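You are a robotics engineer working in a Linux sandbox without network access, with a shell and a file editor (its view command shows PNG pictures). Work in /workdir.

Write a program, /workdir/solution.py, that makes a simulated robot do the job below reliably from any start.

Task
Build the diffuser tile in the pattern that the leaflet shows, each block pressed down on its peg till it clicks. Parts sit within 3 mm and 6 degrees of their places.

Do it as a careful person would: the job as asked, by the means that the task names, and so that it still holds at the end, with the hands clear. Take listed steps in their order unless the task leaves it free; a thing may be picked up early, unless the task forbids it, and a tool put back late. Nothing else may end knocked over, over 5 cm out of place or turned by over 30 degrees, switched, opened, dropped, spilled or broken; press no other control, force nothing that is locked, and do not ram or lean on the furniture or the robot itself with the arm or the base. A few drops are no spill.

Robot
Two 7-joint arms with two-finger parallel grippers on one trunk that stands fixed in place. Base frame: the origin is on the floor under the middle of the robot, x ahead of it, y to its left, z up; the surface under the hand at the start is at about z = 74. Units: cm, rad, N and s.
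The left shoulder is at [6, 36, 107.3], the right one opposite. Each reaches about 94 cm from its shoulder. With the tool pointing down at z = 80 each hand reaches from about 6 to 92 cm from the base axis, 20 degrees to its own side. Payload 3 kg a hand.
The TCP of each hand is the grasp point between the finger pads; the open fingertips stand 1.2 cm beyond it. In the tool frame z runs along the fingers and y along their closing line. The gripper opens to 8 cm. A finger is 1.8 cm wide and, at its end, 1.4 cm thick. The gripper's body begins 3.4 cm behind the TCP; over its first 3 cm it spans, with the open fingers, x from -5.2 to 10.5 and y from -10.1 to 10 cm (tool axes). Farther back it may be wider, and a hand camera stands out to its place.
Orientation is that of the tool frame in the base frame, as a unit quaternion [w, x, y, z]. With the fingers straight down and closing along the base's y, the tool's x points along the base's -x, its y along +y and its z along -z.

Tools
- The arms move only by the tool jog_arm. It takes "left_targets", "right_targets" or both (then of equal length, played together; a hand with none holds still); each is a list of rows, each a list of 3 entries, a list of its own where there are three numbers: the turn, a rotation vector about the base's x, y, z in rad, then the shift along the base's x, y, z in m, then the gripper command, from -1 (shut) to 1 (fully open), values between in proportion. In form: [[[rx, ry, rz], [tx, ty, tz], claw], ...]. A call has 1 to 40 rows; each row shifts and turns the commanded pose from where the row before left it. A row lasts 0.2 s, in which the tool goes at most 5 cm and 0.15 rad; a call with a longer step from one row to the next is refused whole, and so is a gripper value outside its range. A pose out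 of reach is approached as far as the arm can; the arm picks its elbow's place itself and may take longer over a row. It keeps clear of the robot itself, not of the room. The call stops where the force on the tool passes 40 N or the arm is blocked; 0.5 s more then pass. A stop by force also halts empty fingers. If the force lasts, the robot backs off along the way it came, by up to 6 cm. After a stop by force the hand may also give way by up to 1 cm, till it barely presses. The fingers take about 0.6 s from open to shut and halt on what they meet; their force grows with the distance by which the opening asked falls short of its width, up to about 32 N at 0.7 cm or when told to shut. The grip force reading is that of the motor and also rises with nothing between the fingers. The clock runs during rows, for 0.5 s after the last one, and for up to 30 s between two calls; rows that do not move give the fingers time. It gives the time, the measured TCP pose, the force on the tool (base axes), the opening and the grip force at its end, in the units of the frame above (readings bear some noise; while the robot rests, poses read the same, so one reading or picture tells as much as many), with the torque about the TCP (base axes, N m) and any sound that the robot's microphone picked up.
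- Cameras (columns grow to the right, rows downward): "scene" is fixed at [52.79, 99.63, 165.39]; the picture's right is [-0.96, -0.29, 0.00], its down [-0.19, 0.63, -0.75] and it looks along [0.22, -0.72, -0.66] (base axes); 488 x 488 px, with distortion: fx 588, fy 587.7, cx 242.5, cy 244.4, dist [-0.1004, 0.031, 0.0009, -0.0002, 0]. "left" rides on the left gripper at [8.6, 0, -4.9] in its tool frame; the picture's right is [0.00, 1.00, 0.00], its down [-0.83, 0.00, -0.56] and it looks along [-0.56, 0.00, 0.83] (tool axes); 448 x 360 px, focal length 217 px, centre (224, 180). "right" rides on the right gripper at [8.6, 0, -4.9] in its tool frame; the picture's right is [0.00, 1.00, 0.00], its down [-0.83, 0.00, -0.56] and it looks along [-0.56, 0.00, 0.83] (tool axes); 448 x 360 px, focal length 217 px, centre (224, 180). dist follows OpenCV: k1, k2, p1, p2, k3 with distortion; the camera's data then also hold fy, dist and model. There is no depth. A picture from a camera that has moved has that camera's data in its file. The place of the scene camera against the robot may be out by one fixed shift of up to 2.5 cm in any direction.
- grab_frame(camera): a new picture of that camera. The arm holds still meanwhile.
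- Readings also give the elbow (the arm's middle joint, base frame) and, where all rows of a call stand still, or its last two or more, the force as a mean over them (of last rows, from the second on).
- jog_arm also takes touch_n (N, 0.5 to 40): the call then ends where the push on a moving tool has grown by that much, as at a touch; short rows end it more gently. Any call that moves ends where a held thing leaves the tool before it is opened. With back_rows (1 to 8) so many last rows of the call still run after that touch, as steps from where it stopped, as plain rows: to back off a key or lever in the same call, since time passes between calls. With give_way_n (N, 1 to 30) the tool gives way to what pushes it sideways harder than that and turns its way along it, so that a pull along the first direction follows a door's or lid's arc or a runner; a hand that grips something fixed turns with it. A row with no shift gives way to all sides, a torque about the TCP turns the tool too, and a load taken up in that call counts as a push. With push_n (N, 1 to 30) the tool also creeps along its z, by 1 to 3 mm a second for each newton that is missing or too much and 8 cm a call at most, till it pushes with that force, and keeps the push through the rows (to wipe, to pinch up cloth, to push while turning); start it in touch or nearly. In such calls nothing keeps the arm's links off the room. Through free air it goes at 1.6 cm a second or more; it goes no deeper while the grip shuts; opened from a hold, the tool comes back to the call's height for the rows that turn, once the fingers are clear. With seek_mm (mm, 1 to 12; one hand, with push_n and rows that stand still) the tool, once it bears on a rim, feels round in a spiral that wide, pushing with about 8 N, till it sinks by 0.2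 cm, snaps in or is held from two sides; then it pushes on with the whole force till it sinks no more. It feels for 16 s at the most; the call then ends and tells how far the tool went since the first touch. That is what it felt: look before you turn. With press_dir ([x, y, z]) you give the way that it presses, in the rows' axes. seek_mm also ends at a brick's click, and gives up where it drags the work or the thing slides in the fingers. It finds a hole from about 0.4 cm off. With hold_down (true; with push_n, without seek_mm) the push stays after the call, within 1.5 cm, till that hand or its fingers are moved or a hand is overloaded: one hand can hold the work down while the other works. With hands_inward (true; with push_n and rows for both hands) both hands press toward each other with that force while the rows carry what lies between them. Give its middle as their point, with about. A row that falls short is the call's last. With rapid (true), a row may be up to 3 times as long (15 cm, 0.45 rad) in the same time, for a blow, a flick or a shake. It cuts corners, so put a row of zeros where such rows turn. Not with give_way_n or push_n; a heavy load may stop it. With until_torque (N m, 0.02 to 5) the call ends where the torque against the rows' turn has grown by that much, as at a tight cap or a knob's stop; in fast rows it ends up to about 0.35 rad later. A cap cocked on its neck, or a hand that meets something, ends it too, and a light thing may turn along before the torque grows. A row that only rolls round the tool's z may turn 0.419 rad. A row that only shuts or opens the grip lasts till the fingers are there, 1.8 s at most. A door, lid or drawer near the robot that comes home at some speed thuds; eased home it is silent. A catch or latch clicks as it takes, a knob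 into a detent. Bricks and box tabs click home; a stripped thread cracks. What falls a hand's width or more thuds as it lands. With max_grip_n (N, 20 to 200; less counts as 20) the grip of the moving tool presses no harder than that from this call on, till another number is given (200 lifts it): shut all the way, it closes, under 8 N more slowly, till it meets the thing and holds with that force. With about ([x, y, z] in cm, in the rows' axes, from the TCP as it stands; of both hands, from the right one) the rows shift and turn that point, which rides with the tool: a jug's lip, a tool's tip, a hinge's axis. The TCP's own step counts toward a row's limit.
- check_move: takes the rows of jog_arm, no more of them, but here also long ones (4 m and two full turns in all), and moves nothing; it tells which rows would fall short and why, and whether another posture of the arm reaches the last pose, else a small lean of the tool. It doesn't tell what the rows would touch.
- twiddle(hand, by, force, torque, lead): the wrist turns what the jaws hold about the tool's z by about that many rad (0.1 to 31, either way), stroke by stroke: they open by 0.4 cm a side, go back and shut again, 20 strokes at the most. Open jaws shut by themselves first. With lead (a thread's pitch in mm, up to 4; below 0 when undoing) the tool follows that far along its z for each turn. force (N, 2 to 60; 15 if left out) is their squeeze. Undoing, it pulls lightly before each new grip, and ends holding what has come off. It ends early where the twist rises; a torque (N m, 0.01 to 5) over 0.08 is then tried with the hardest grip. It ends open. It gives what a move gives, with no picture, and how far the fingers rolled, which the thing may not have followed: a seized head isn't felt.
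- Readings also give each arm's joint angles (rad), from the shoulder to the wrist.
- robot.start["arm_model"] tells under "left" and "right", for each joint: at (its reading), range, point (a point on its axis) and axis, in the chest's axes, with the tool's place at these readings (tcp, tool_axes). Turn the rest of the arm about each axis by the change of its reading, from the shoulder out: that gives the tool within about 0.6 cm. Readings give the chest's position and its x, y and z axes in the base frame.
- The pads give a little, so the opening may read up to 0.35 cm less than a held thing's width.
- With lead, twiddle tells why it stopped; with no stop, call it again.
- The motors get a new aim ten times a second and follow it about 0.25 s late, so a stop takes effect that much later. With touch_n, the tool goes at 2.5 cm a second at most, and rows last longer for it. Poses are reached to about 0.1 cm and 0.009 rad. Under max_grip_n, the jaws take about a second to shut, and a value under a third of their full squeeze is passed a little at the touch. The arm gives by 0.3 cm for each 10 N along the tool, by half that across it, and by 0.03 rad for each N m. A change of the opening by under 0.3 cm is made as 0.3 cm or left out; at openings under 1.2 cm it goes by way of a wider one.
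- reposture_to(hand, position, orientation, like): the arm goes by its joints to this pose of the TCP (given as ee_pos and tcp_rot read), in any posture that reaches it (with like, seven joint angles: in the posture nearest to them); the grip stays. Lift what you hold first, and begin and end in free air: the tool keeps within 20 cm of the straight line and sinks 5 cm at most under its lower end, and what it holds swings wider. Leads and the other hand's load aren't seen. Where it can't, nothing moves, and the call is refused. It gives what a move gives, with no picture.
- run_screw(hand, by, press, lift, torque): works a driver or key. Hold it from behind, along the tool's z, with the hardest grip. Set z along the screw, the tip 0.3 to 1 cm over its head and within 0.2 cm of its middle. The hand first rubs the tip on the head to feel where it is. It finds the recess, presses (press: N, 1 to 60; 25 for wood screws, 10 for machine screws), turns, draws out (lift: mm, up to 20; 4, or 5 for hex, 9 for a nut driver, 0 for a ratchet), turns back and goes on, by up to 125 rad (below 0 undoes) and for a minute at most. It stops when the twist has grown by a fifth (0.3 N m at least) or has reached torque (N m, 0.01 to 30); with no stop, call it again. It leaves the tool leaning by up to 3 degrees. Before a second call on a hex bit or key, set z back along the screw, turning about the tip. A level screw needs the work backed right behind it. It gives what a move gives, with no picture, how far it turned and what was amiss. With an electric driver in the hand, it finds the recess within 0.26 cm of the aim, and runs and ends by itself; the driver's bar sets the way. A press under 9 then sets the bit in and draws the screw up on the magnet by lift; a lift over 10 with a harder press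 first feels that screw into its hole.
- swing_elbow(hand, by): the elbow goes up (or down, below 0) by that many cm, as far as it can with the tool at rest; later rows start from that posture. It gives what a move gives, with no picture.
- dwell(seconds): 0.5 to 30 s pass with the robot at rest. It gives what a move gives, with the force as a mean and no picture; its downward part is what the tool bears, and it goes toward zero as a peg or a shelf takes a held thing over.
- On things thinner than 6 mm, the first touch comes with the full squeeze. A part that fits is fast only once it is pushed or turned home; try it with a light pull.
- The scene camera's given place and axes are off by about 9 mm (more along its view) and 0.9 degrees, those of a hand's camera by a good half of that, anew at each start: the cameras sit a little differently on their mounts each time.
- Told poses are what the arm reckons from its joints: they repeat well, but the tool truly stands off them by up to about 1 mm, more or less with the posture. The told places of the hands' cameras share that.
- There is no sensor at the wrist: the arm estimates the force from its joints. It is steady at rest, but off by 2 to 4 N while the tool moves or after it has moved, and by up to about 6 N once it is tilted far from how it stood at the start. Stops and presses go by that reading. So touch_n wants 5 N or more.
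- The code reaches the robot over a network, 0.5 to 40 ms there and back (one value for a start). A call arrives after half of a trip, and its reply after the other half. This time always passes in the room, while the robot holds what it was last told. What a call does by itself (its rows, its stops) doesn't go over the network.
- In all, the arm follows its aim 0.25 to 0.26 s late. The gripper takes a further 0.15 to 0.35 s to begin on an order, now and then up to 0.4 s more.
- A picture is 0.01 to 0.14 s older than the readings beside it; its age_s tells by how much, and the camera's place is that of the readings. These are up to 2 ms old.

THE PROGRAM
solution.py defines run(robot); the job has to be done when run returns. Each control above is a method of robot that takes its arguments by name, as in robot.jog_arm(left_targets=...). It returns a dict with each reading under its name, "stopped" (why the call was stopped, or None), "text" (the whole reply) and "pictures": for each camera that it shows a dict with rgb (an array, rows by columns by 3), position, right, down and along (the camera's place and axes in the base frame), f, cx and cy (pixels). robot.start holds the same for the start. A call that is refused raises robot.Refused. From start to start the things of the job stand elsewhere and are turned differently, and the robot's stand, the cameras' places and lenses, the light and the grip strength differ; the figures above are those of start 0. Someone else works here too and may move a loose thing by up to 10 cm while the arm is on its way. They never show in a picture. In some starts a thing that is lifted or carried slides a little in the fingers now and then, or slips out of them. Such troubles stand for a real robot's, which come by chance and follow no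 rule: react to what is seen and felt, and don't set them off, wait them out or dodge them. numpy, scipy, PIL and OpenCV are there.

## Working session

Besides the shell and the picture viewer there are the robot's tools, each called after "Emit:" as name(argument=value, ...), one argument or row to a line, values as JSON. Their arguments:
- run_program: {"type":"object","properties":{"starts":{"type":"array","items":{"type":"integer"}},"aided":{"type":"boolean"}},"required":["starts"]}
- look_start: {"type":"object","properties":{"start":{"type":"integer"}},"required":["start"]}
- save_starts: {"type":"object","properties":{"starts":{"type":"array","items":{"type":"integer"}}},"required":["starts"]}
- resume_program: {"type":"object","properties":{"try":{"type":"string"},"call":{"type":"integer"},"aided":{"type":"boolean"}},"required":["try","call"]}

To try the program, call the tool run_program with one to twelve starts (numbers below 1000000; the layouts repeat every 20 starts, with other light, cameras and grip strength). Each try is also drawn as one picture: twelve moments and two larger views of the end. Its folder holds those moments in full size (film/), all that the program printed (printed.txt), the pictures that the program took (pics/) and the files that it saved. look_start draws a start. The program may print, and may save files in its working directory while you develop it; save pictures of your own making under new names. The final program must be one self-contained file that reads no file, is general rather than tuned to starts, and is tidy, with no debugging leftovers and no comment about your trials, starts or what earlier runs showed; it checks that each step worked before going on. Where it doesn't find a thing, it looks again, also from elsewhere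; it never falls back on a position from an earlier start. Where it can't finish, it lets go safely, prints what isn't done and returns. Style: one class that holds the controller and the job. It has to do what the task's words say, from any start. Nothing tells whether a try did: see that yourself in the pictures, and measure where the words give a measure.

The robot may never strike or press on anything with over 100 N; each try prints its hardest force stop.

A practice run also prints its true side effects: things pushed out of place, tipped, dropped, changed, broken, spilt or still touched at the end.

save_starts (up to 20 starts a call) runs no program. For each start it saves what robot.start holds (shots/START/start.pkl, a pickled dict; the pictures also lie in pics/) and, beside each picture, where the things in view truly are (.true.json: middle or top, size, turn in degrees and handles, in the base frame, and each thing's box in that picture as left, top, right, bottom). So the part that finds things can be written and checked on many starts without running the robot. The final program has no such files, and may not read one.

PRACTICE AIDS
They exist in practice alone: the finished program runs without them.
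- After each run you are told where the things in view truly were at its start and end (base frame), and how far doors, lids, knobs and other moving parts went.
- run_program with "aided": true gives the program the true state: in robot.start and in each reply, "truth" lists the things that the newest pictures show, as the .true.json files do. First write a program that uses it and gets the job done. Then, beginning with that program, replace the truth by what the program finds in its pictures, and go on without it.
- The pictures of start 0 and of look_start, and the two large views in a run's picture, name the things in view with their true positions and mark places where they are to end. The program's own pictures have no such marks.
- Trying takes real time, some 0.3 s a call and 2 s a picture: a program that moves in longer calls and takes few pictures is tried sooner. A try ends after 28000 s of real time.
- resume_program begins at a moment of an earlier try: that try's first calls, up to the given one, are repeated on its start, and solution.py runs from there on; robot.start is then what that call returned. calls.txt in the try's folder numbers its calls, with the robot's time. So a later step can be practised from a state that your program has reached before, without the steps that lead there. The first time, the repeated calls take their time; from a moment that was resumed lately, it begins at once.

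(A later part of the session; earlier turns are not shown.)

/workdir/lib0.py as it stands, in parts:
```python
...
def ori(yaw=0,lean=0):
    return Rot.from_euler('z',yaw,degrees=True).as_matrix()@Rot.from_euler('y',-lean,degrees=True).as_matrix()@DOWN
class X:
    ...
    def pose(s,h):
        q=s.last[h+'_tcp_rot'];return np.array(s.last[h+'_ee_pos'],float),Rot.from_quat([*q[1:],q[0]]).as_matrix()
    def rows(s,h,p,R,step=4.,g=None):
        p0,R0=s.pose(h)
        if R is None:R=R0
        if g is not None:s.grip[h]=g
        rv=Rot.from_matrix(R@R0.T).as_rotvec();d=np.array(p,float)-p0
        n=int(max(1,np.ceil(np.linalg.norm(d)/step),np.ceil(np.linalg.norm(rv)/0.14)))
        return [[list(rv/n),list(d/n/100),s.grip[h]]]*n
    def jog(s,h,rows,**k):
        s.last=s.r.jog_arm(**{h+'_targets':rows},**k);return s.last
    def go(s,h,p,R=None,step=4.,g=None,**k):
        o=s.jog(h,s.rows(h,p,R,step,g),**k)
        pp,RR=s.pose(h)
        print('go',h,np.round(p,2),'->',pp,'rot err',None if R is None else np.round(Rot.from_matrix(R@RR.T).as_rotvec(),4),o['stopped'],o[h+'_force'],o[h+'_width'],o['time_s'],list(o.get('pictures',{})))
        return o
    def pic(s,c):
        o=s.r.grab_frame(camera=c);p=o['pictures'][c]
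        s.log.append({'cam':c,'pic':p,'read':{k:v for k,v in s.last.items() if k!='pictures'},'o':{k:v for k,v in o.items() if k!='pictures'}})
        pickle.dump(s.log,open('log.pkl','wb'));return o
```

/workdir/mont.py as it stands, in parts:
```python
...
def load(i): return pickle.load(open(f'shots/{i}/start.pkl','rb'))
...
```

View /workdir/v/b.png

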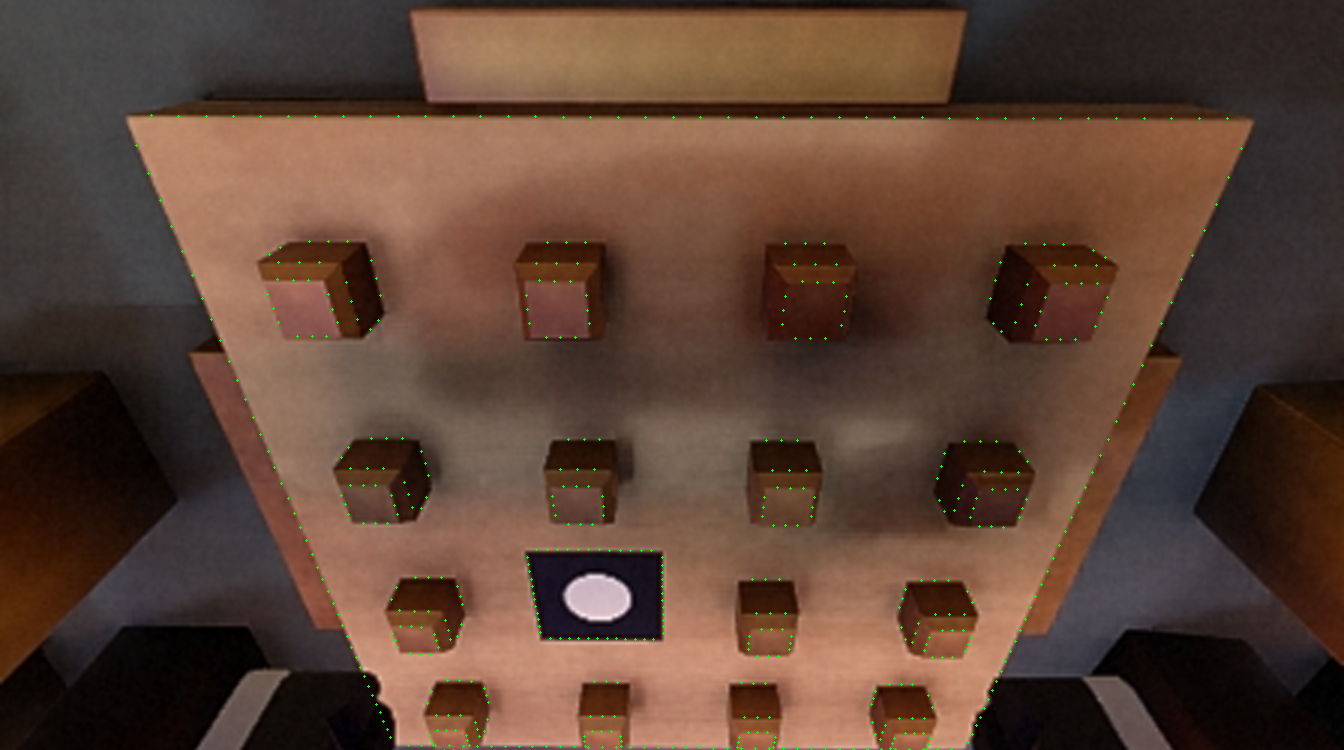

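```bash
cd /workdir; cat >> lib0.py <<'E'
    def brief(s,h,o,tag=''):
        extra=[l for l in o['text'].split('\n') if not l.startswith(('left_','right_','chest','time_s','left joints','right joints'))]
        print(tag,o['time_s'],o[h+'_ee_pos'],'F',o[h+'_force'],'T',o[h+'_wrist_torque'],'w',o[h+'_width'],o[h+'_finger_force'],o['stopped'],extra)
    def mv(s,h,p,R=None,step=4.,g=None,tag='',**k):
        o=s.jog(h,s.rows(h,p,R,step,g),**k);s.brief(h,o,tag);return o
    def hold(s,h,n=1,g=None,tag='',**k):
        if g is not None:s.grip[h]=g
        o=s.jog(h,[[[0,0,0],[0,0,0],s.grip[h]]]*n,**k);s.brief(h,o,tag);return o
def cell(r,c): return np.array([75+(1.5-r)*4.3,11+(1.5-c)*4.3])
E
cat lib0.py > solution.py; cat >> solution.py <<'E'
def run(robot):
    x=X(robot);h='left'
    for (bx,by,yaw),(r,c),off in (((64.5,33.8,-5),(2,0),(0,0)),((64.5,41,-1),(3,2),(.17,.17))):
        x.go(h,[bx,by,90],ori(yaw),g=.6)
        for i in range(3): x.go(h,[bx,by,90],ori(yaw))
        x.hold(h,2,tag='still')
        x.pic(h)
        x.go(h,[bx,by,83],ori(yaw)); x.pic(h)
        x.go(h,[bx,by,77.9],ori(yaw),step=2); x.go(h,[bx,by,77.9],ori(yaw)); x.pic(h)
        x.hold(h,1,g=-1,tag='close'); x.pic(h)
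        x.mv(h,[bx,by,92],tag='lift'); x.pic(h)
        t=cell(r,c)+off
        x.go(h,[*t,92],ori(0))
        x.go(h,[*t,82],ori(0),step=3);x.go(h,[*t,82],ori(0));x.pic(h)
        x.hold(h,3,tag='still')
        if off[0]==0:
            for z in np.arange(81.2,79.0,-.15):
                o=x.mv(h,[*t,z],ori(0),tag='z%.2f'%z)
                if o['stopped'] or o['left_force'][2]>35:break
        else:
            x.mv(h,[*t,79],ori(0),step=.25,touch_n=8,tag='touch')
            for f in (10,20,30): x.hold(h,5,push_n=f,tag='push%d'%f)
        x.pic(h)
        x.hold(h,1,g=.5,tag='open')
        x.mv(h,[*t,92],ori(0))
        x.pic(h)
E
```

```text
(no output)
```

Emit:
run_program(
  starts=[0],
)

```text
start 0: the program ran to its end; ended at 55 s after 59 calls; force stops 1, the hardest at 40 N; side effects: none; picture: runs/004_start0/film.png
truly, at the start (base frame, cm): tall walnut block middle [82.5, 26.5, 81.1], turned -97.0 degrees; tall walnut block middle [82.5, -4.5, 81.1], turned -90.0 degrees; tall walnut block middle [82.5, 33.8, 81.1], turned -92.0 degrees; long oak block middle [82.5, -11.8, 79.8], turned -95.0 degrees; long oak block middle [73.5, 26.5, 79.8], turned -86.0 degrees; long oak block middle [73.5, -4.5, 79.8], turned -89.0 degrees; long oak block middle [73.5, 33.8, 79.8], turned -85.0 degrees; medium cedar block middle [73.5, -11.8, 78.6], turned -87.0 degrees; medium cedar block middle [73.5, 41.0, 78.6], turned -97.0 degrees; medium cedar block middle [73.5, -19.0, 78.6], turned -89.0 degrees; medium cedar block middle [64.5, 26.5, 78.6], turned -93.0 degrees; short birch block middle [64.5, -4.5, 77.3], turned -98.0 degrees; short birch block middle [64.5, 33.8, 77.3], turned -95.0 degrees; short birch block middle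 [64.5, -11.8, 77.3], turned -94.0 degrees; short birch block middle [64.5, 41.0, 77.3], turned -91.0 degrees; diffuser board middle [72.0, 11.0, 75.3], turned -90.0 degrees
truly, at the end (base frame, cm): tall walnut block middle [82.5, 26.5, 81.1], turned -97.0 degrees; tall walnut block middle [82.5, -4.5, 81.1], turned -90.0 degrees; tall walnut block middle [82.5, 33.8, 81.1], turned -92.0 degrees; long oak block middle [82.5, -11.8, 79.8], turned -95.0 degrees; long oak block middle [73.5, 26.5, 79.8], turned -86.0 degrees; long oak block middle [73.5, -4.5, 79.8], turned -89.0 degrees; long oak block middle [73.5, 33.8, 79.8], turned -85.0 degrees; medium cedar block middle [73.5, -11.8, 78.6], turned -87.0 degrees; medium cedar block middle [73.5, 41.0, 78.6], turned -97.0 degrees; medium cedar block middle [73.5, -19.0, 78.6], turned -89.0 degrees; medium cedar block middle [64.5, 26.1, 78.6], turned -93.0 degrees; short birch block middle [64.5, -4.5, 77.3], turned -98.0 degrees; short birch block middle [72.8, 16.9, 79.4], turned -89.0 degrees; short birch block middle [64.5, -11.8, 77.3], turned -94.0 degrees; short birch block middle [68.6, 8.3, 79.8], turned -90.0 degrees; diffuser back plate middle [75.0, 10.3, 77.7], turned -90.0 degrees
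04  0.002  0.0025] None [0.4, -1.1, -1.5] 6.4 27.0 []
go left [64.5 41.  90. ] -> [64.55 40.99 90.09] rot err [-0.006  -0.0019  0.0045] None [0.7, -0.7, -1.7] 6.4 27.8 []
still 28.7 [64.54, 41.0, 90.08] F [0.7, -0.8, -1.8] T [0.09, 0.17, 0.0] w 6.4 0.1 None ['stops so far: 1, the hardest at 40 N']
go left [64.5 41.  83. ] -> [64.49 40.95 83.  ] rot err [ 0.004   0.002  -0.0015] None [-0.1, -0.7, 0.2] 6.4 29.7 []
go left [64.5 41.  77.9] -> [64.43 41.07 77.88] rot err [ 0.004   0.002  -0.0015] None [-0.4, 0.3, 0.5] 6.4 30.9 []
go left [64.5 41.  77.9] -> [64.54 40.95 77.88] rot err [-0.006  -0.0019 -0.0015] None [-0.3, 0.1, 0.7] 6.4 31.7 []
close 33.4 [64.53, 40.95, 77.89] F [-0.5, 0.1, 0.4] T [0.01, 0.14, 0.08] w 4.0 31.9 None ['stops so far: 1, the hardest at 40 N']
lift 34.9 [64.49, 41.03, 92.02] F [0.9, -0.7, -0.3] T [0.05, 0.16, 0.04] w 4.0 32.5 None ['stops so far: 1, the hardest at 40 N']
go left [68.72  9.02 92.  ] -> [68.73  8.97 92.03] rot err [0.004 0.008 0.004] None [1.4, -0.1, -0.3] 4.0 37.3 []
go left [68.72  9.02 82.  ] -> [68.76  9.05 82.01] rot err [-0.002  0.    -0.006] None [-0.5, -0.2, 0.3] 4.0 38.7 []
go left [68.72  9.02 82.  ] -> [68.67  8.95 81.95] rot err [-0.004 -0.002  0.006] None [-0.4, -0.5, -0.3] 4.0 39.4 []
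still 40.6 [68.69, 8.99, 81.94] F [-0.5, -0.4, -0.3] T [0.22, -0.09, 0.18] w 4.0 32.4 None ['stops so far: 1, the hardest at 40 N']
touch 42.8 [68.61, 8.95, 80.76] F [-0.2, -0.7, -0.1] T [-0.02, 0.08, -0.01] w 4.0 32.0 stopped in row 8 (left hand): the force on the tool changed by as much as was asked; the commanded pose now lies on the row's line, as far along as the tool got ['stops so far: 1, the hardest at 40 N', "stopped in row 8 (left hand): the force on the tool changed by as much as was asked; the commanded pose now lies on the row's line, as far along as the tool got"]
push10 44.3 [68.64, 8.9, 79.68] F [-6.3, 1.1, 11.2] T [0.23, 0.0, 0.18] w 4.0 32.1 None ['heard: snap', 'stops so far: 1, the hardest at 40 N']
push20 45.9 [68.65, 8.88, 79.68] F [-11.7, 3.6, 19.6] T [0.25, 0.04, 0.26] w 4.0 32.2 None ['stops so far: 1, the hardest at 40 N']
push30 47.4 [68.66, 8.87, 79.67] F [-12.3, 3.6, 29.4] T [0.18, 0.04, 0.26] w 4.0 31.5 None ['stops so far: 1, the hardest at 40 N']
open 53.9 [68.64, 8.85, 79.73] F [-0.6, -2.1, 1.9] T [0.47, 0.05, 0.19] w 4.4 0.1 None ['stops so far: 1, the hardest at 40 N']
 55.2 [68.78, 9.2, 90.4] F [0.5, -0.8, -1.4] T [0.19, 0.16, 0.0] w 5.99 0.1 None ['stops so far: 1, the hardest at 40 N']
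```

```bash
cd /workdir; head -36 runs/004_start0/printed.txt | cut -c1-330
python3 -c "
import pickle,cv2,numpy as np
L=pickle.load(open('runs/004_start0/log.pkl','rb'))
h=[l['pic']['rgb'] for l in L if l['cam']=='left']
h=[cv2.rotate(i,cv2.ROTATE_180) for i in h]
h=h[1:8]+h[14:16]
cv2.imwrite('v/a.png',np.vstack([np.hstack(h[0:3]),np.hstack(h[3:6]),np.hstack(h[6:9])])[...,::-1])
"
```

```text
go left [64.5 33.8 90. ] -> [64.48 33.82 90.  ] rot err [-0.002   0.0001 -0.0052] None [0.0, -0.6, -0.1] 6.4 1.6 []
go left [64.5 33.8 90. ] -> [64.47 33.77 89.99] rot err [-0.0019  0.0021  0.0028] None [0.5, -1.0, -1.1] 6.4 2.3 []
go left [64.5 33.8 90. ] -> [64.55 33.81 89.99] rot err [-0.0019  0.0021  0.0028] None [0.8, -1.1, -0.9] 6.4 3.0 []
go left [64.5 33.8 90. ] -> [64.46 33.81 90.02] rot err [ 0.0078 -0.0043  0.0028] None [0.7, -1.0, -0.3] 6.4 3.8 []
still 4.8 [64.47, 33.81, 90.03] F [0.8, -1.1, -0.3] T [0.07, 0.05, 0.02] w 6.4 0.0 None []
go left [64.5 33.8 83. ] -> [64.53 33.73 83.01] rot err [-0.002   0.0001 -0.0052] None [0.3, -0.7, 0.9] 6.4 5.7 []
go left [64.5 33.8 77.9] -> [64.62 33.84 78.15] rot err [0.0081 0.0016 0.0028] None [2.2, 0.5, 3.0] 6.4 6.9 []
go left [64.5 33.8 77.9] -> [64.53 33.83 78.09] rot err [ 0.0122  0.0035 -0.0012] None [1.6, 2.1, 10.1] 6.4 7.7 []
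close 9.4 [64.49, 33.8, 78.08] F [2.3, 2.9, 10.0] T [-0.59, 0.1, 0.18] w 4.0 32.2 None []
lift 10.8 [64.32, 33.79, 91.61] F [0.9, 0.1, -0.8] T [-0.08, 0.15, 0.06] w 4.0 32.0 None []
go left [72.85 17.45 92.  ] -> [72.93 17.4  91.91] rot err [-0.004  0.002  0.   ] None [-0.4, -0.8, 0.3] 4.0 12.5 []
go left [72.85 17.45 82.  ] -> [72.86 17.44 82.07] rot err [ 0.004  0.002 -0.002] None [1.3, -0.5, 0.2] 4.0 13.8 []
go left [72.85 17.45 82.  ] -> [72.85 17.44 82.02] rot err [-0.006 -0.002  0.   ] None [1.3, -0.2, -0.5] 4.0 14.6 []
still 15.8 [72.84, 17.43, 82.01] F [1.2, -0.1, -0.4] T [-0.06, 0.17, 0.08] w 4.0 31.9 None []
z81.20 16.5 [72.82, 17.52, 81.17] F [0.8, -1.2, 0.4] T [0.22, 0.16, 0.2] w 4.0 32.4 None []
z81.05 17.2 [72.85, 17.45, 81.03] F [0.9, -0.4, -0.1] T [0.1, 0.23, 0.24] w 4.0 31.9 None []
z80.90 18.0 [72.86, 17.42, 80.92] F [1.3, -0.2, -0.1] T [0.17, 0.25, 0.2] w 4.0 31.4 None []
z80.75 18.7 [72.84, 17.42, 80.75] F [1.0, -0.1, -0.5] T [0.19, 0.27, 0.15] w 4.0 32.4 None []
z80.60 19.5 [72.87, 17.45, 80.7] F [1.1, -0.3, 1.6] T [0.3, 0.22, 0.19] w 4.0 31.7 None []
z80.45 20.2 [72.9, 17.42, 80.63] F [1.3, -0.2, 0.9] T [-0.05, 0.15, 0.28] w 4.0 31.8 None []
z80.30 21.2 [72.86, 17.42, 80.57] F [0.9, -0.6, -0.2] T [-0.01, 0.11, 0.12] w 4.0 31.8 stopped in row 1 (left hand): the force on the tool passed its limit at 40 N (the readings are from after the stop); the commanded pose is now the measured one ['stops so far: 1, the hardest at 40 N', 'stopped in row 1 (left hand): the force o
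open 22.4 [72.88, 17.45, 80.57] F [0.7, -0.4, -0.4] T [-0.03, 0.09, 0.09] w 5.99 0.1 None ['stops so far: 1, the hardest at 40 N']
 23.6 [72.9, 17.42, 91.93] F [0.0, 0.4, -0.7] T [-0.04, 0.11, 0.11] w 5.99 0.1 None ['stops so far: 1, the hardest at 40 N']
go left [64.5 41.  90. ] -> [64.46 41.02 89.98] rot err [ 0.006   0.0019 -0.0035] None [1.0, -1.3, -1.7] 6.4 25.6 []
go left [64.5 41.  90. ] -> [64.48 41.02 89.99] rot err [-0.006  -0.0019 -0.0035] None [0.9, -0.7, -1.8] 6.4 26.3 []
go left [64.5 41.  90. ] -> [64.54 41.02 89.97] rot err [0.004  0.002  0.0025] None [0.4, -1.1, -1.5] 6.4 27.0 []
go left [64.5 41.  90. ] -> [64.55 40.99 90.09] rot err [-0.006  -0.0019  0.0045] None [0.7, -0.7, -1.7] 6.4 27.8 []
still 28.7 [64.54, 41.0, 90.08] F [0.7, -0.8, -1.8] T [0.09, 0.17, 0.0] w 6.4 0.1 None ['stops so far: 1, the hardest at 40 N']
go left [64.5 41.  83. ] -> [64.49 40.95 83.  ] rot err [ 0.004   0.002  -0.0015] None [-0.1, -0.7, 0.2] 6.4 29.7 []
go left [64.5 41.  77.9] -> [64.43 41.07 77.88] rot err [ 0.004   0.002  -0.0015] None [-0.4, 0.3, 0.5] 6.4 30.9 []
go left [64.5 41.  77.9] -> [64.54 40.95 77.88] rot err [-0.006  -0.0019 -0.0015] None [-0.3, 0.1, 0.7] 6.4 31.7 []
close 33.4 [64.53, 40.95, 77.89] F [-0.5, 0.1, 0.4] T [0.01, 0.14, 0.08] w 4.0 31.9 None ['stops so far: 1, the hardest at 40 N']
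lift 34.9 [64.49, 41.03, 92.02] F [0.9, -0.7, -0.3] T [0.05, 0.16, 0.04] w 4.0 32.5 None ['stops so far: 1, the hardest at 40 N']
go left [68.72  9.02 92.  ] -> [68.73  8.97 92.03] rot err [0.004 0.008 0.004] None [1.4, -0.1, -0.3] 4.0 37.3 []
go left [68.72  9.02 82.  ] -> [68.76  9.05 82.01] rot err [-0.002  0.    -0.006] None [-0.5, -0.2, 0.3] 4.0 38.7 []
go left [68.72  9.02 82.  ] -> [68.67  8.95 81.95] rot err [-0.004 -0.002  0.006] None [-0.4, -0.5, -0.3] 4.0 39.4 []
```

View /workdir/v/a.png

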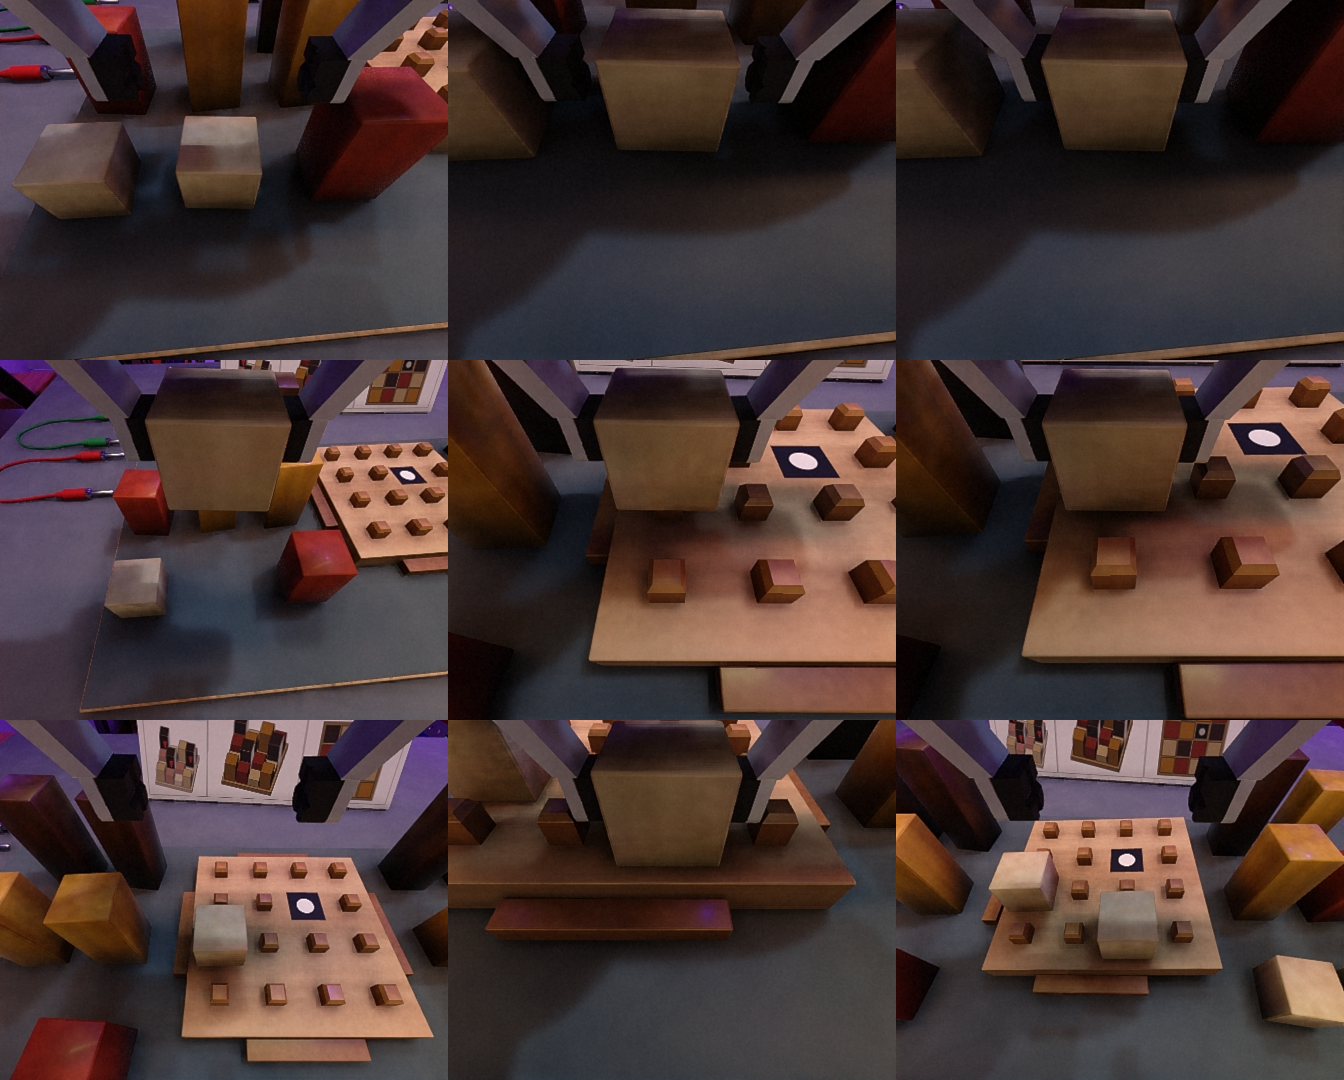

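```bash
cd /workdir; cat lib0.py > solution.py; cat >> solution.py <<'E'
def run(robot):
    x=X(robot);h='left'
    x.go('left',[55,15,100],ori(0))
    x.go('right',[55,-10,108],ori(70,56)); x.pic('right')
    x.go('left',[55,10,100],ori(0)); x.pic('right')
    x.go('left',[55,10,100],ori(90)); x.pic('right')
    x.go('left',[55,10,100],ori(-90)); x.pic('right')
    x.go('left',[64.5,41,95],ori(-1),g=.5)
    x.go(h,[64.5,41,78.5],ori(-1),step=3);x.hold(h,1,g=-1);x.go(h,[64.5,41,100],ori(-1))
    x.go(h,[55,12,108],ori(-80,80)); x.pic('right')
    x.go(h,[55,6,106],ori(-80,60)); x.pic('right')
    x.go(h,[60,30,100],ori(0,0))
    x.go('right',[50,-30,105],ori(0,0))
    x.go(h,[72,20,95],ori(0,0))
    rng=np.random.default_rng(0);p0,R0=x.pose(h);c=p0.copy();Rc=R0.copy()
    for k in range(40):
        sc=[2,.3,.05,0][k//5%4]
        d=rng.normal(size=3)*sc*.5 if k<20 else np.array([0,0,-1.])*sc*(1 if k%10<5 else -1)
        o=x.jog(h,[[[0,0,0],list(d/100),-1]]);c+=d;p,R=x.pose(h)
        print(np.round(d,2),np.round(p-c,2),np.round(Rot.from_matrix(R@Rc.T).as_rotvec(),3),o['left_force'])
    x.go(h,[64.5,41,95],ori(-1));x.go(h,[64.5,41,78.6],ori(-1),step=3);x.hold(h,1,g=.5);x.go(h,[64.5,41,100],ori(-1))
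E
```

```text
(no output)
```

Emit:
run_program(
  starts=[0],
)

```text
start 0: the program ran to its end; ended at 70 s after 64 calls; force stops 0; side effects: none; picture: runs/005_start0/film.png
truly, at the start (base frame, cm): tall walnut block middle [82.5, 26.5, 81.1], turned -97.0 degrees; tall walnut block middle [82.5, -4.5, 81.1], turned -90.0 degrees; tall walnut block middle [82.5, 33.8, 81.1], turned -92.0 degrees; long oak block middle [82.5, -11.8, 79.8], turned -95.0 degrees; long oak block middle [73.5, 26.5, 79.8], turned -86.0 degrees; long oak block middle [73.5, -4.5, 79.8], turned -89.0 degrees; long oak block middle [73.5, 33.8, 79.8], turned -85.0 degrees; medium cedar block middle [73.5, -11.8, 78.6], turned -87.0 degrees; medium cedar block middle [73.5, 41.0, 78.6], turned -97.0 degrees; medium cedar block middle [73.5, -19.0, 78.6], turned -89.0 degrees; medium cedar block middle [64.5, 26.5, 78.6], turned -93.0 degrees; short birch block middle [64.5, -4.5, 77.3], turned -98.0 degrees; short birch block middle [64.5, 33.8, 77.3], turned -95.0 degrees; short birch block middle [64.5, -11.8, 77.3], turned -94.0 degrees; short birch block middle [64.5, 41.0, 77.3], turned -91.0 degrees; diffuser board middle [72.0, 11.0, 75.3], turned -90.0 degrees
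truly, at the end (base frame, cm): tall walnut block middle [82.5, 26.5, 81.1], turned -97.0 degrees; tall walnut block middle [82.5, -4.5, 81.1], turned -90.0 degrees; tall walnut block middle [82.5, 33.8, 81.1], turned -92.0 degrees; long oak block middle [82.5, -11.8, 79.8], turned -95.0 degrees; long oak block middle [73.5, 26.5, 79.8], turned -86.0 degrees; long oak block middle [73.5, -4.5, 79.8], turned -89.0 degrees; long oak block middle [73.5, 33.8, 79.8], turned -85.0 degrees; medium cedar block middle [73.5, -11.8, 78.6], turned -87.0 degrees; medium cedar block middle [73.5, 41.0, 78.6], turned -97.0 degrees; medium cedar block middle [73.5, -19.0, 78.6], turned -89.0 degrees; medium cedar block middle [64.5, 26.5, 78.6], turned -93.0 degrees; short birch block middle [64.5, -4.5, 77.3], turned -98.0 degrees; short birch block middle [64.5, 33.8, 77.3], turned -95.0 degrees; short birch block middle [64.5, -11.8, 77.3], turned -94.0 degrees; short birch block middle [64.5, 41.0, 77.3], turned -91.0 degrees; red patch plug middle [80.2, 51.4, 74.7], turned -180.0 degrees
.07  0.03] [-0.06  0.   -0.08] [ 0.     0.002 -0.   ] [1.3, -0.9, -1.5]
[-0.03 -0.01 -0.  ] [-0.02  0.05 -0.03] [0. 0. 0.] [1.2, -0.9, -1.2]
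[0.01 0.01 0.01] [-0.04  0.03 -0.05] [0. 0. 0.] [1.3, -0.9, -1.3]
[-0.02 -0.    0.02] [-0.02  0.04 -0.07] [0. 0. 0.] [1.2, -0.9, -1.2]
[ 0.04 -0.03  0.04] [-0.06  0.07 -0.1 ] [0. 0. 0.] [1.2, -0.9, -1.2]
[0.03 0.02 0.01] [-0.08  0.04 -0.02] [0. 0. 0.] [1.0, -0.8, -1.4]
[-0.  0.  0.] [-0.08  0.05 -0.02] [0. 0. 0.] [1.1, -0.7, -1.3]
[0. 0. 0.] [-0.08  0.04 -0.02] [0. 0. 0.] [1.1, -0.7, -1.3]
[-0. -0.  0.] [-0.08  0.04 -0.02] [0. 0. 0.] [1.0, -0.9, -1.3]
[-0.  0.  0.] [-0.08  0.04 -0.02] [0. 0. 0.] [1.1, -0.8, -1.2]
[ 0. -0. -0.] [-0.08  0.05 -0.02] [0. 0. 0.] [1.0, -0.7, -1.3]
[ 0.  0. -2.] [-0.03  0.04  0.02] [0. 0. 0.] [0.9, -1.6, 0.0]
[ 0.  0. -2.] [-0.04  0.02 -0.04] [0. 0. 0.] [0.0, -1.2, -0.2]
[ 0.  0. -2.] [-0.04  0.03  0.02] [0. 0. 0.] [-0.1, -1.1, -0.4]
[ 0.  0. -2.] [-0.04  0.02  0.04] [0. 0. 0.] [-0.2, -0.2, -1.1]
[ 0.  0. -2.] [-0.07  0.03  0.01] [0. 0. 0.] [-0.5, 0.3, -0.4]
[-0.  -0.   0.3] [-0.07  0.02 -0.  ] [0. 0. 0.] [-0.8, 0.0, -0.9]
[-0.  -0.   0.3] [-0.08  0.05 -0.03] [0. 0. 0.] [-0.8, 0.7, -1.3]
[-0.  -0.   0.3] [-0.11  0.05 -0.02] [0. 0. 0.] [-0.3, 0.0, -1.7]
[-0.  -0.   0.3] [-0.07  0.07  0.01] [0. 0. 0.] [-0.3, -1.0, -1.9]
[-0.  -0.   0.3] [-0.09  0.05 -0.05] [ 0.     0.002 -0.   ] [-0.1, -0.9, -1.9]
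[ 0.    0.   -0.05] [-0.08  0.04 -0.  ] [0. 0. 0.] [-0.1, -0.9, -1.8]
[ 0.    0.   -0.05] [-0.07  0.05 -0.11] [0. 0. 0.] [-0.6, -0.5, -1.4]
[ 0.    0.   -0.05] [-0.07  0.04 -0.04] [0. 0. 0.] [-0.6, -0.5, -1.5]
[ 0.    0.   -0.05] [-0.07  0.04  0.01] [0. 0. 0.] [-0.6, -0.4, -1.4]
[ 0.    0.   -0.05] [-0.09  0.04 -0.05] [0. 0. 0.] [-0.6, -0.6, -1.5]
[-0. -0.  0.] [-0.09  0.04 -0.03] [0. 0. 0.] [-0.5, -0.7, -1.3]
[-0. -0.  0.] [-0.09  0.04 -0.04] [0. 0. 0.] [-0.6, -0.6, -1.3]
[-0. -0.  0.] [-0.09  0.04 -0.04] [0. 0. 0.] [-0.5, -0.6, -1.4]
[-0. -0.  0.] [-0.09  0.04 -0.04] [0. 0. 0.] [-0.5, -0.5, -1.3]
[-0. -0.  0.] [-0.09  0.04 -0.04] [0. 0. 0.] [-0.5, -0.5, -1.3]
go left [64.5 41.  95. ] -> [64.5  40.93 95.  ] rot err [-0.     -0.004  -0.0095] None [-0.5, -0.6, -0.8] 4.0 65.8 []
go left [64.5 41.  78.6] -> [64.59 41.   78.68] rot err [-0.004   0.002   0.0065] None [-1.2, -0.6, 0.8] 4.0 67.6 []
 68.7 [64.58, 41.0, 78.64] F [-0.7, -0.5, 0.8] T [0.0, -0.01, -0.03] w 5.99 0.0 None []
go left [ 64.5  41.  100. ] -> [ 64.48  41.03 100.01] rot err [-0.     -0.004  -0.0015] None [0.4, -0.4, -1.3] 5.99 70.5 []
```

```bash
cd /workdir; sed -n 1,28p runs/005_start0/printed.txt | cut -c1-200
cat > t3.py <<'E'
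import pickle,cv2,numpy as np
from scipy.spatial.transform import Rotation as Rot
L=pickle.load(open('runs/005_start0/log.pkl','rb'))
ims=[]
for n,l in enumerate(L):
    p=l['pic'];im=cv2.resize(((p['rgb']/255.)**.7*255).astype(np.uint8),None,fx=2,fy=2,interpolation=cv2.INTER_CUBIC)
    q=l['read']['left_tcp_rot'];R=Rot.from_quat([*q[1:],q[0]]).as_matrix();t=np.array(l['read']['left_ee_pos'])
    if n<4:
      for a in range(-12,13,2):
        for z in range(-16,3,2):
            X=t+R@np.array([a,0,z] if n<2 else [0,a,z]);Y=(X-p['position'])@np.c_[p['right'],p['down'],p['along']]
            u=(Y[:2]/Y[2]*217+[224,180])*2
            cv2.circle(im,(int(u[0]),int(u[1])),3 if a==0 or z==0 else 1,(0,255,0),-1)
    ims.append(cv2.rotate(im,cv2.ROTATE_180)[:600,150:800])
cv2.imwrite('v/a.png',np.vstack([np.hstack([ims[1],ims[2]]),np.hstack([ims[3],ims[4]])])[...,::-1])
E
python3 t3.py
```

```text
go left [ 55  15 100] -> [55.05 14.96 99.98] rot err [-0.002  0.    -0.002] None [-0.2, -0.1, -0.8] 7.99 1.8 []
go right [ 55 -10 108] -> [ 54.98 -10.02 107.96] rot err [0.0032 0.0002 0.0006] None [-0.9, -0.6, -2.1] 7.99 4.5 []
go left [ 55  10 100] -> [ 54.98  10.04 100.07] rot err [-0.002  0.    -0.002] None [1.0, 0.2, 0.0] 7.99 5.5 []
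go left [ 55  10 100] -> [55.03 10.03 99.98] rot err [-0.0028  0.      0.0028] None [0.6, 0.2, 0.4] 7.99 8.5 []
go left [ 55  10 100] -> [55.02  9.98 99.96] rot err [-0.0014 -0.0014  0.0057] None [1.4, -0.4, -0.1] 7.99 13.7 []
go left [64.5 41.  95. ] -> [64.47 40.99 95.04] rot err [ 0.004  -0.004  -0.0115] None [0.8, -1.9, 0.5] 5.99 16.7 []
go left [64.5 41.  78.5] -> [64.57 40.95 78.43] rot err [-0.0019  0.006   0.0065] None [0.2, -0.1, -0.9] 5.99 18.4 []
 20.1 [64.55, 40.96, 78.42] F [0.4, 0.1, -1.2] T [-0.08, 0.2, 0.15] w 4.0 31.6 None []
go left [ 64.5  41.  100. ] -> [ 64.47  40.99 100.06] rot err [-0.     -0.002  -0.0015] None [0.3, -0.3, 0.1] 4.0 21.8 []
go left [ 55  12 108] -> [ 55.01  12.06 108.11] rot err [0.0035 0.0014 0.0016] None [2.1, -0.5, 0.1] 4.0 25.2 []
go left [ 55   6 106] -> [ 54.91   5.98 105.92] rot err [-0.0013 -0.0042  0.0002] None [1.4, -0.5, 0.8] 4.0 26.4 []
go left [ 60  30 100] -> [60.03 30.09 99.92] rot err [-0.008 -0.006  0.008] None [1.0, -0.1, -1.0] 4.0 29.7 []
go right [ 50 -30 105] -> [ 49.91 -29.98 104.99] rot err [0.004 0.008 0.006] None [-2.0, 1.5, -1.1] 7.99 32.5 []
go left [72 20 95] -> [72.06 19.9  95.08] rot err [0.004 0.004 0.008] None [0.7, 0.9, -0.3] 4.0 34.0 []
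[ 0.13 -0.13  0.64] [-0.02  0.   -0.04] [0. 0. 0.] [1.3, 0.3, -1.0]
[ 0.1  -0.54  0.36] [-0.08  0.02 -0.  ] [0. 0. 0.] [1.0, 0.6, -1.0]
[ 1.3   0.95 -0.7 ] [ 0.01 -0.03 -0.02] [0. 0. 0.] [1.3, -0.8, -1.7]
[-1.27 -0.62  0.04] [-0.04  0.01 -0.08] [0. 0. 0.] [1.0, -0.6, -1.6]
[-2.33 -0.22 -1.25] [-0.03  0.01 -0.08] [0. 0. 0.] [1.2, -0.4, -0.2]
[-0.11 -0.08 -0.05] [-0.02  0.06  0.  ] [0. 0. 0.] [0.9, -0.1, -0.3]
[ 0.06  0.16 -0.02] [-0.02  0.05 -0.01] [0. 0. 0.] [1.1, -0.7, -0.9]
[ 0.2  -0.1   0.05] [-0.01  0.03 -0.05] [0. 0. 0.] [1.4, -0.5, -1.0]
[ 0.14  0.01 -0.11] [-0.05  0.04 -0.07] [0. 0. 0.] [1.2, -0.8, -1.0]
[-0.14 -0.07  0.03] [-0.06  0.   -0.08] [ 0.     0.002 -0.   ] [1.3, -0.9, -1.5]
[-0.03 -0.01 -0.  ] [-0.02  0.05 -0.03] [0. 0. 0.] [1.2, -0.9, -1.2]
[0.01 0.01 0.01] [-0.04  0.03 -0.05] [0. 0. 0.] [1.3, -0.9, -1.3]
[-0.02 -0.    0.02] [-0.02  0.04 -0.07] [0. 0. 0.] [1.2, -0.9, -1.2]
[ 0.04 -0.03  0.04] [-0.06  0.07 -0.1 ] [0. 0. 0.] [1.2, -0.9, -1.2]
```

View /workdir/v/a.png

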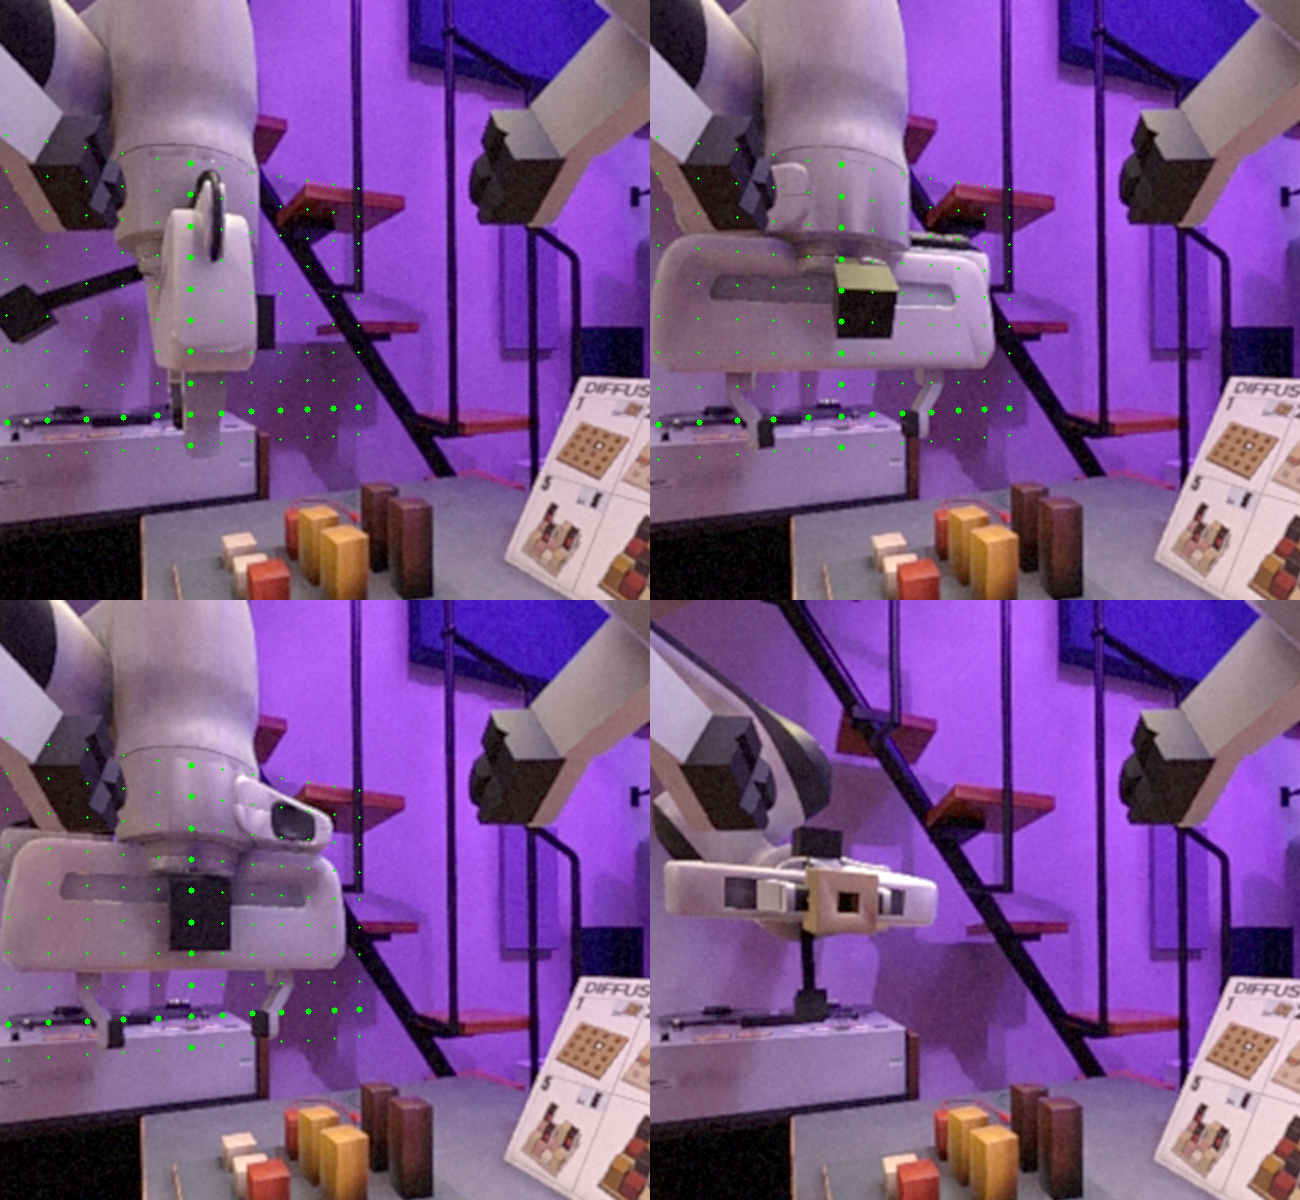

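```bash
cd /workdir; mkdir -p src; cat > src/00_head.py <<'E'
"""Builds the diffuser tile that the leaflet shows, with two arms and their hand cameras.

Lengths are in cm, forces in N, angles in rad.  A pose is a pair (position, rotation matrix).
"""
import itertools
from types import SimpleNamespace as Record

import cv2
import numpy as np
from scipy.optimize import least_squares
from scipy.spatial.transform import Rotation

HANDS = ("left", "right")
SIDE = {"left": 1, "right": -1}
UP = np.array([0.0, 0.0, 1.0])
DEG = np.pi / 180

# The kit.  The kinds stand in the order of the leaflet's steps.
LENGTH = {"birch": 3.5, "cedar": 6.0, "oak": 8.5, "walnut": 11.0}
WIDTH = 4.0
PITCH = 4.3
PLATE_HALF, PLATE_THICK = 9.2, 1.8
PEG_HALF, PEG_TIP_HALF, PEG_SHOULDER, PEG_HEIGHT = 0.7, 0.5, 1.1, 1.4
MARK_HALF = 1.7
CELLS = list(itertools.product(range(4), repeat=2))

# The robot.
TABLE_Z = 74.0
ARM_SPAN, WRIST_OFFSET, HAND_LENGTH = 71.9, 8.8, 20.7
TOOL_DOWN = np.diag([-1.0, 1.0, -1.0])
FINGER_TIP = 1.2
CAMERA_AT = np.array([8.6, 0.0, -4.9])
CAMERA_AXES = np.array([[0, -0.827, -0.562], [1, 0, 0], [0, -0.562, 0.827]])


class TileBuilder:
    """The controller and the job."""

    class Trouble(Exception):
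        """A step did not work."""

E
cat > src/10_motion.py <<'E'
    def __init__(self, robot):
        self.robot = robot
        self.reading = robot.start
        self.opening = {hand: 8.0 for hand in HANDS}

    def pose(self, hand):
        w, x, y, z = self.reading[hand + "_tcp_rot"]
        return np.array(self.reading[hand + "_ee_pos"], float), Rotation.from_quat([x, y, z, w]).as_matrix()

    @staticmethod
    def turn(vector):
        return Rotation.from_rotvec(vector).as_matrix()

    def attitude(self, yaw, lean=0.0, roll=0.0):
        return self.turn(yaw * UP) @ self.turn([roll, 0, 0]) @ self.turn([0, -lean, 0]) @ TOOL_DOWN

    def shoulder(self, hand):
        return np.array(self.reading["chest position"]) + self.robot.start["arm_model"][hand]["point"][0]

    def heading(self, hand, pose):
        """The tool's yaw, counted so that it is continuous over the wrist's range, and the wrist's room."""
        arm = pose[0] - self.shoulder(hand)
        middle = np.arctan2(arm[1], arm[0]) - SIDE[hand] * 45 * DEG
        off = (np.arctan2(-pose[1][0, 1], pose[1][1, 1]) - middle + np.pi) % (2 * np.pi) - np.pi
        return middle + off, 164 * DEG - abs(off)

    def slack(self, hand, pose):
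        """How far the arm is from being stretched."""
        axis = pose[1][:, 2]
        arm = pose[0] - HAND_LENGTH * axis - self.shoulder(hand)
        along = arm @ axis
        return ARM_SPAN - np.hypot(np.linalg.norm(arm - along * axis) - WRIST_OFFSET, along)

    def between(self, hand, start, end, step=4.0):
        """Poses from start to end, one for each row, with the wrist going the way round that it can."""
        yaw0, yaw1 = self.heading(hand, start)[0], self.heading(hand, end)[0]
        tilt0, tilt1 = self.turn(-yaw0 * UP) @ start[1], self.turn(-yaw1 * UP) @ end[1]
        swing = Rotation.from_matrix(tilt1 @ tilt0.T).as_rotvec()
        angle = abs(yaw1 - yaw0) + np.linalg.norm(swing)
        count = int(np.ceil(max(np.linalg.norm(end[0] - start[0]) / step, angle / 0.14, 1)))
        return [(start[0] + s * (end[0] - start[0]),
                 self.turn((yaw0 + s * (yaw1 - yaw0)) * UP) @ self.turn(s * swing) @ tilt0)
                for s in np.arange(1, count + 1) / count]

    def jog(self, hand, rows, **options):
        claw = self.opening[hand] / 4 - 1
        targets = [[[float(a) for a in turn], [float(a) / 100 for a in shift], claw] for turn, shift in rows]
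        self.reading = self.robot.jog_arm(**{hand + "_targets": targets}, **options)
        return self.reading

    def follow(self, hand, waypoints, step=4.0, **options):
        poses = [self.pose(hand)]
        for waypoint in waypoints:
            poses += self.between(hand, poses[-1], waypoint, step)
        rows = [(Rotation.from_matrix(b[1] @ a[1].T).as_rotvec(), b[0] - a[0]) for a, b in zip(poses, poses[1:])]
        for first in range(0, len(rows), 40):
            if self.jog(hand, rows[first:first + 40], **options)["stopped"]:
                return False
        return True

    def viewpoint(self, target, distance, yaw, lean, roll=0.0):
        rotation = self.attitude(yaw, lean, roll)
        return target - rotation @ (distance * CAMERA_AXES[:, 2] + CAMERA_AT), rotation
E
cat > src/dev_collect.py <<'E'

import pickle
def run(robot):
    t=TileBuilder(robot);log=[]
    def pic(h,tag):
        p=robot.grab_frame(camera=h)['pictures'][h]
        log.append(dict(hand=h,tag=tag,pic=p,read={k:v for k,v in t.reading.items() if k not in('pictures','text')}))
    def go(h,pose,tag):
        ok=t.follow(h,[pose]);p,R=t.pose(h)
        print(h,tag,np.round(pose[0],1),ok,round(t.slack(h,pose),1),np.round(p-pose[0],2),np.round(Rotation.from_matrix(R@pose[1].T).magnitude(),3),t.reading[h+'_joint angles'],round(t.heading(h,pose)[1],2),t.reading['stopped'])
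        if tag:pic(h,tag)
    C=np.array([75,11,77.4])
    park={h:(np.array([48,11+SIDE[h]*38,104.]),t.attitude(0)) for h in HANDS}
    for h in ('right','left'): go(h,park[h],'')
    for h in HANDS:
        s=SIDE[h];arm=C-t.shoulder(h);az=np.arctan2(arm[1],arm[0])
        for yaw,lean,roll in ((0,15,0),(0,-15,0),(60,0,20),(60,0,-10),(-60,0,-20),(-60,0,10),(-s*120,-20,0),(-s*170,-25,0)):
            for d in np.arange(18,45,1.):
                P=t.viewpoint(C,d,az+yaw*DEG,lean*DEG,roll*DEG)
                if P[0][2]>93+abs(roll)*.05+max(lean-10,0)*.1:break
            for k in range(20):
                if t.slack(h,P)>1.5:break
                P=(P[0]-np.array([np.cos(az),np.sin(az),0]),P[1])
            if k>12: print('skip',h,yaw,lean);continue
            go(h,P,'calib')
        for x,y,yaw,lean in ((68,14,0,-10),(66,28,0,-10),(78,28,0,0),(76,16,0,0)):
            P=(np.array([x,11+s*y,101.]),t.attitude(yaw*DEG,lean*DEG))
            while t.slack(h,P)<1.5:P[0][0]-=1
            go(h,P,'survey')
        if h=='left':
            go(h,(np.array([74,11,101.]),t.attitude(0,25*DEG)),'leaf')
            go(h,(np.array([80,2,100.]),t.attitude(0,30*DEG)),'leaf')
            go(h,(np.array([80,20,100.]),t.attitude(-20*DEG,30*DEG)),'leaf')
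        go(h,park[h],'')
    pickle.dump(log,open('log.pkl','wb'))
E
cat src/00_head.py src/10_motion.py src/dev_collect.py > solution.py
```

```text
(no output)
```

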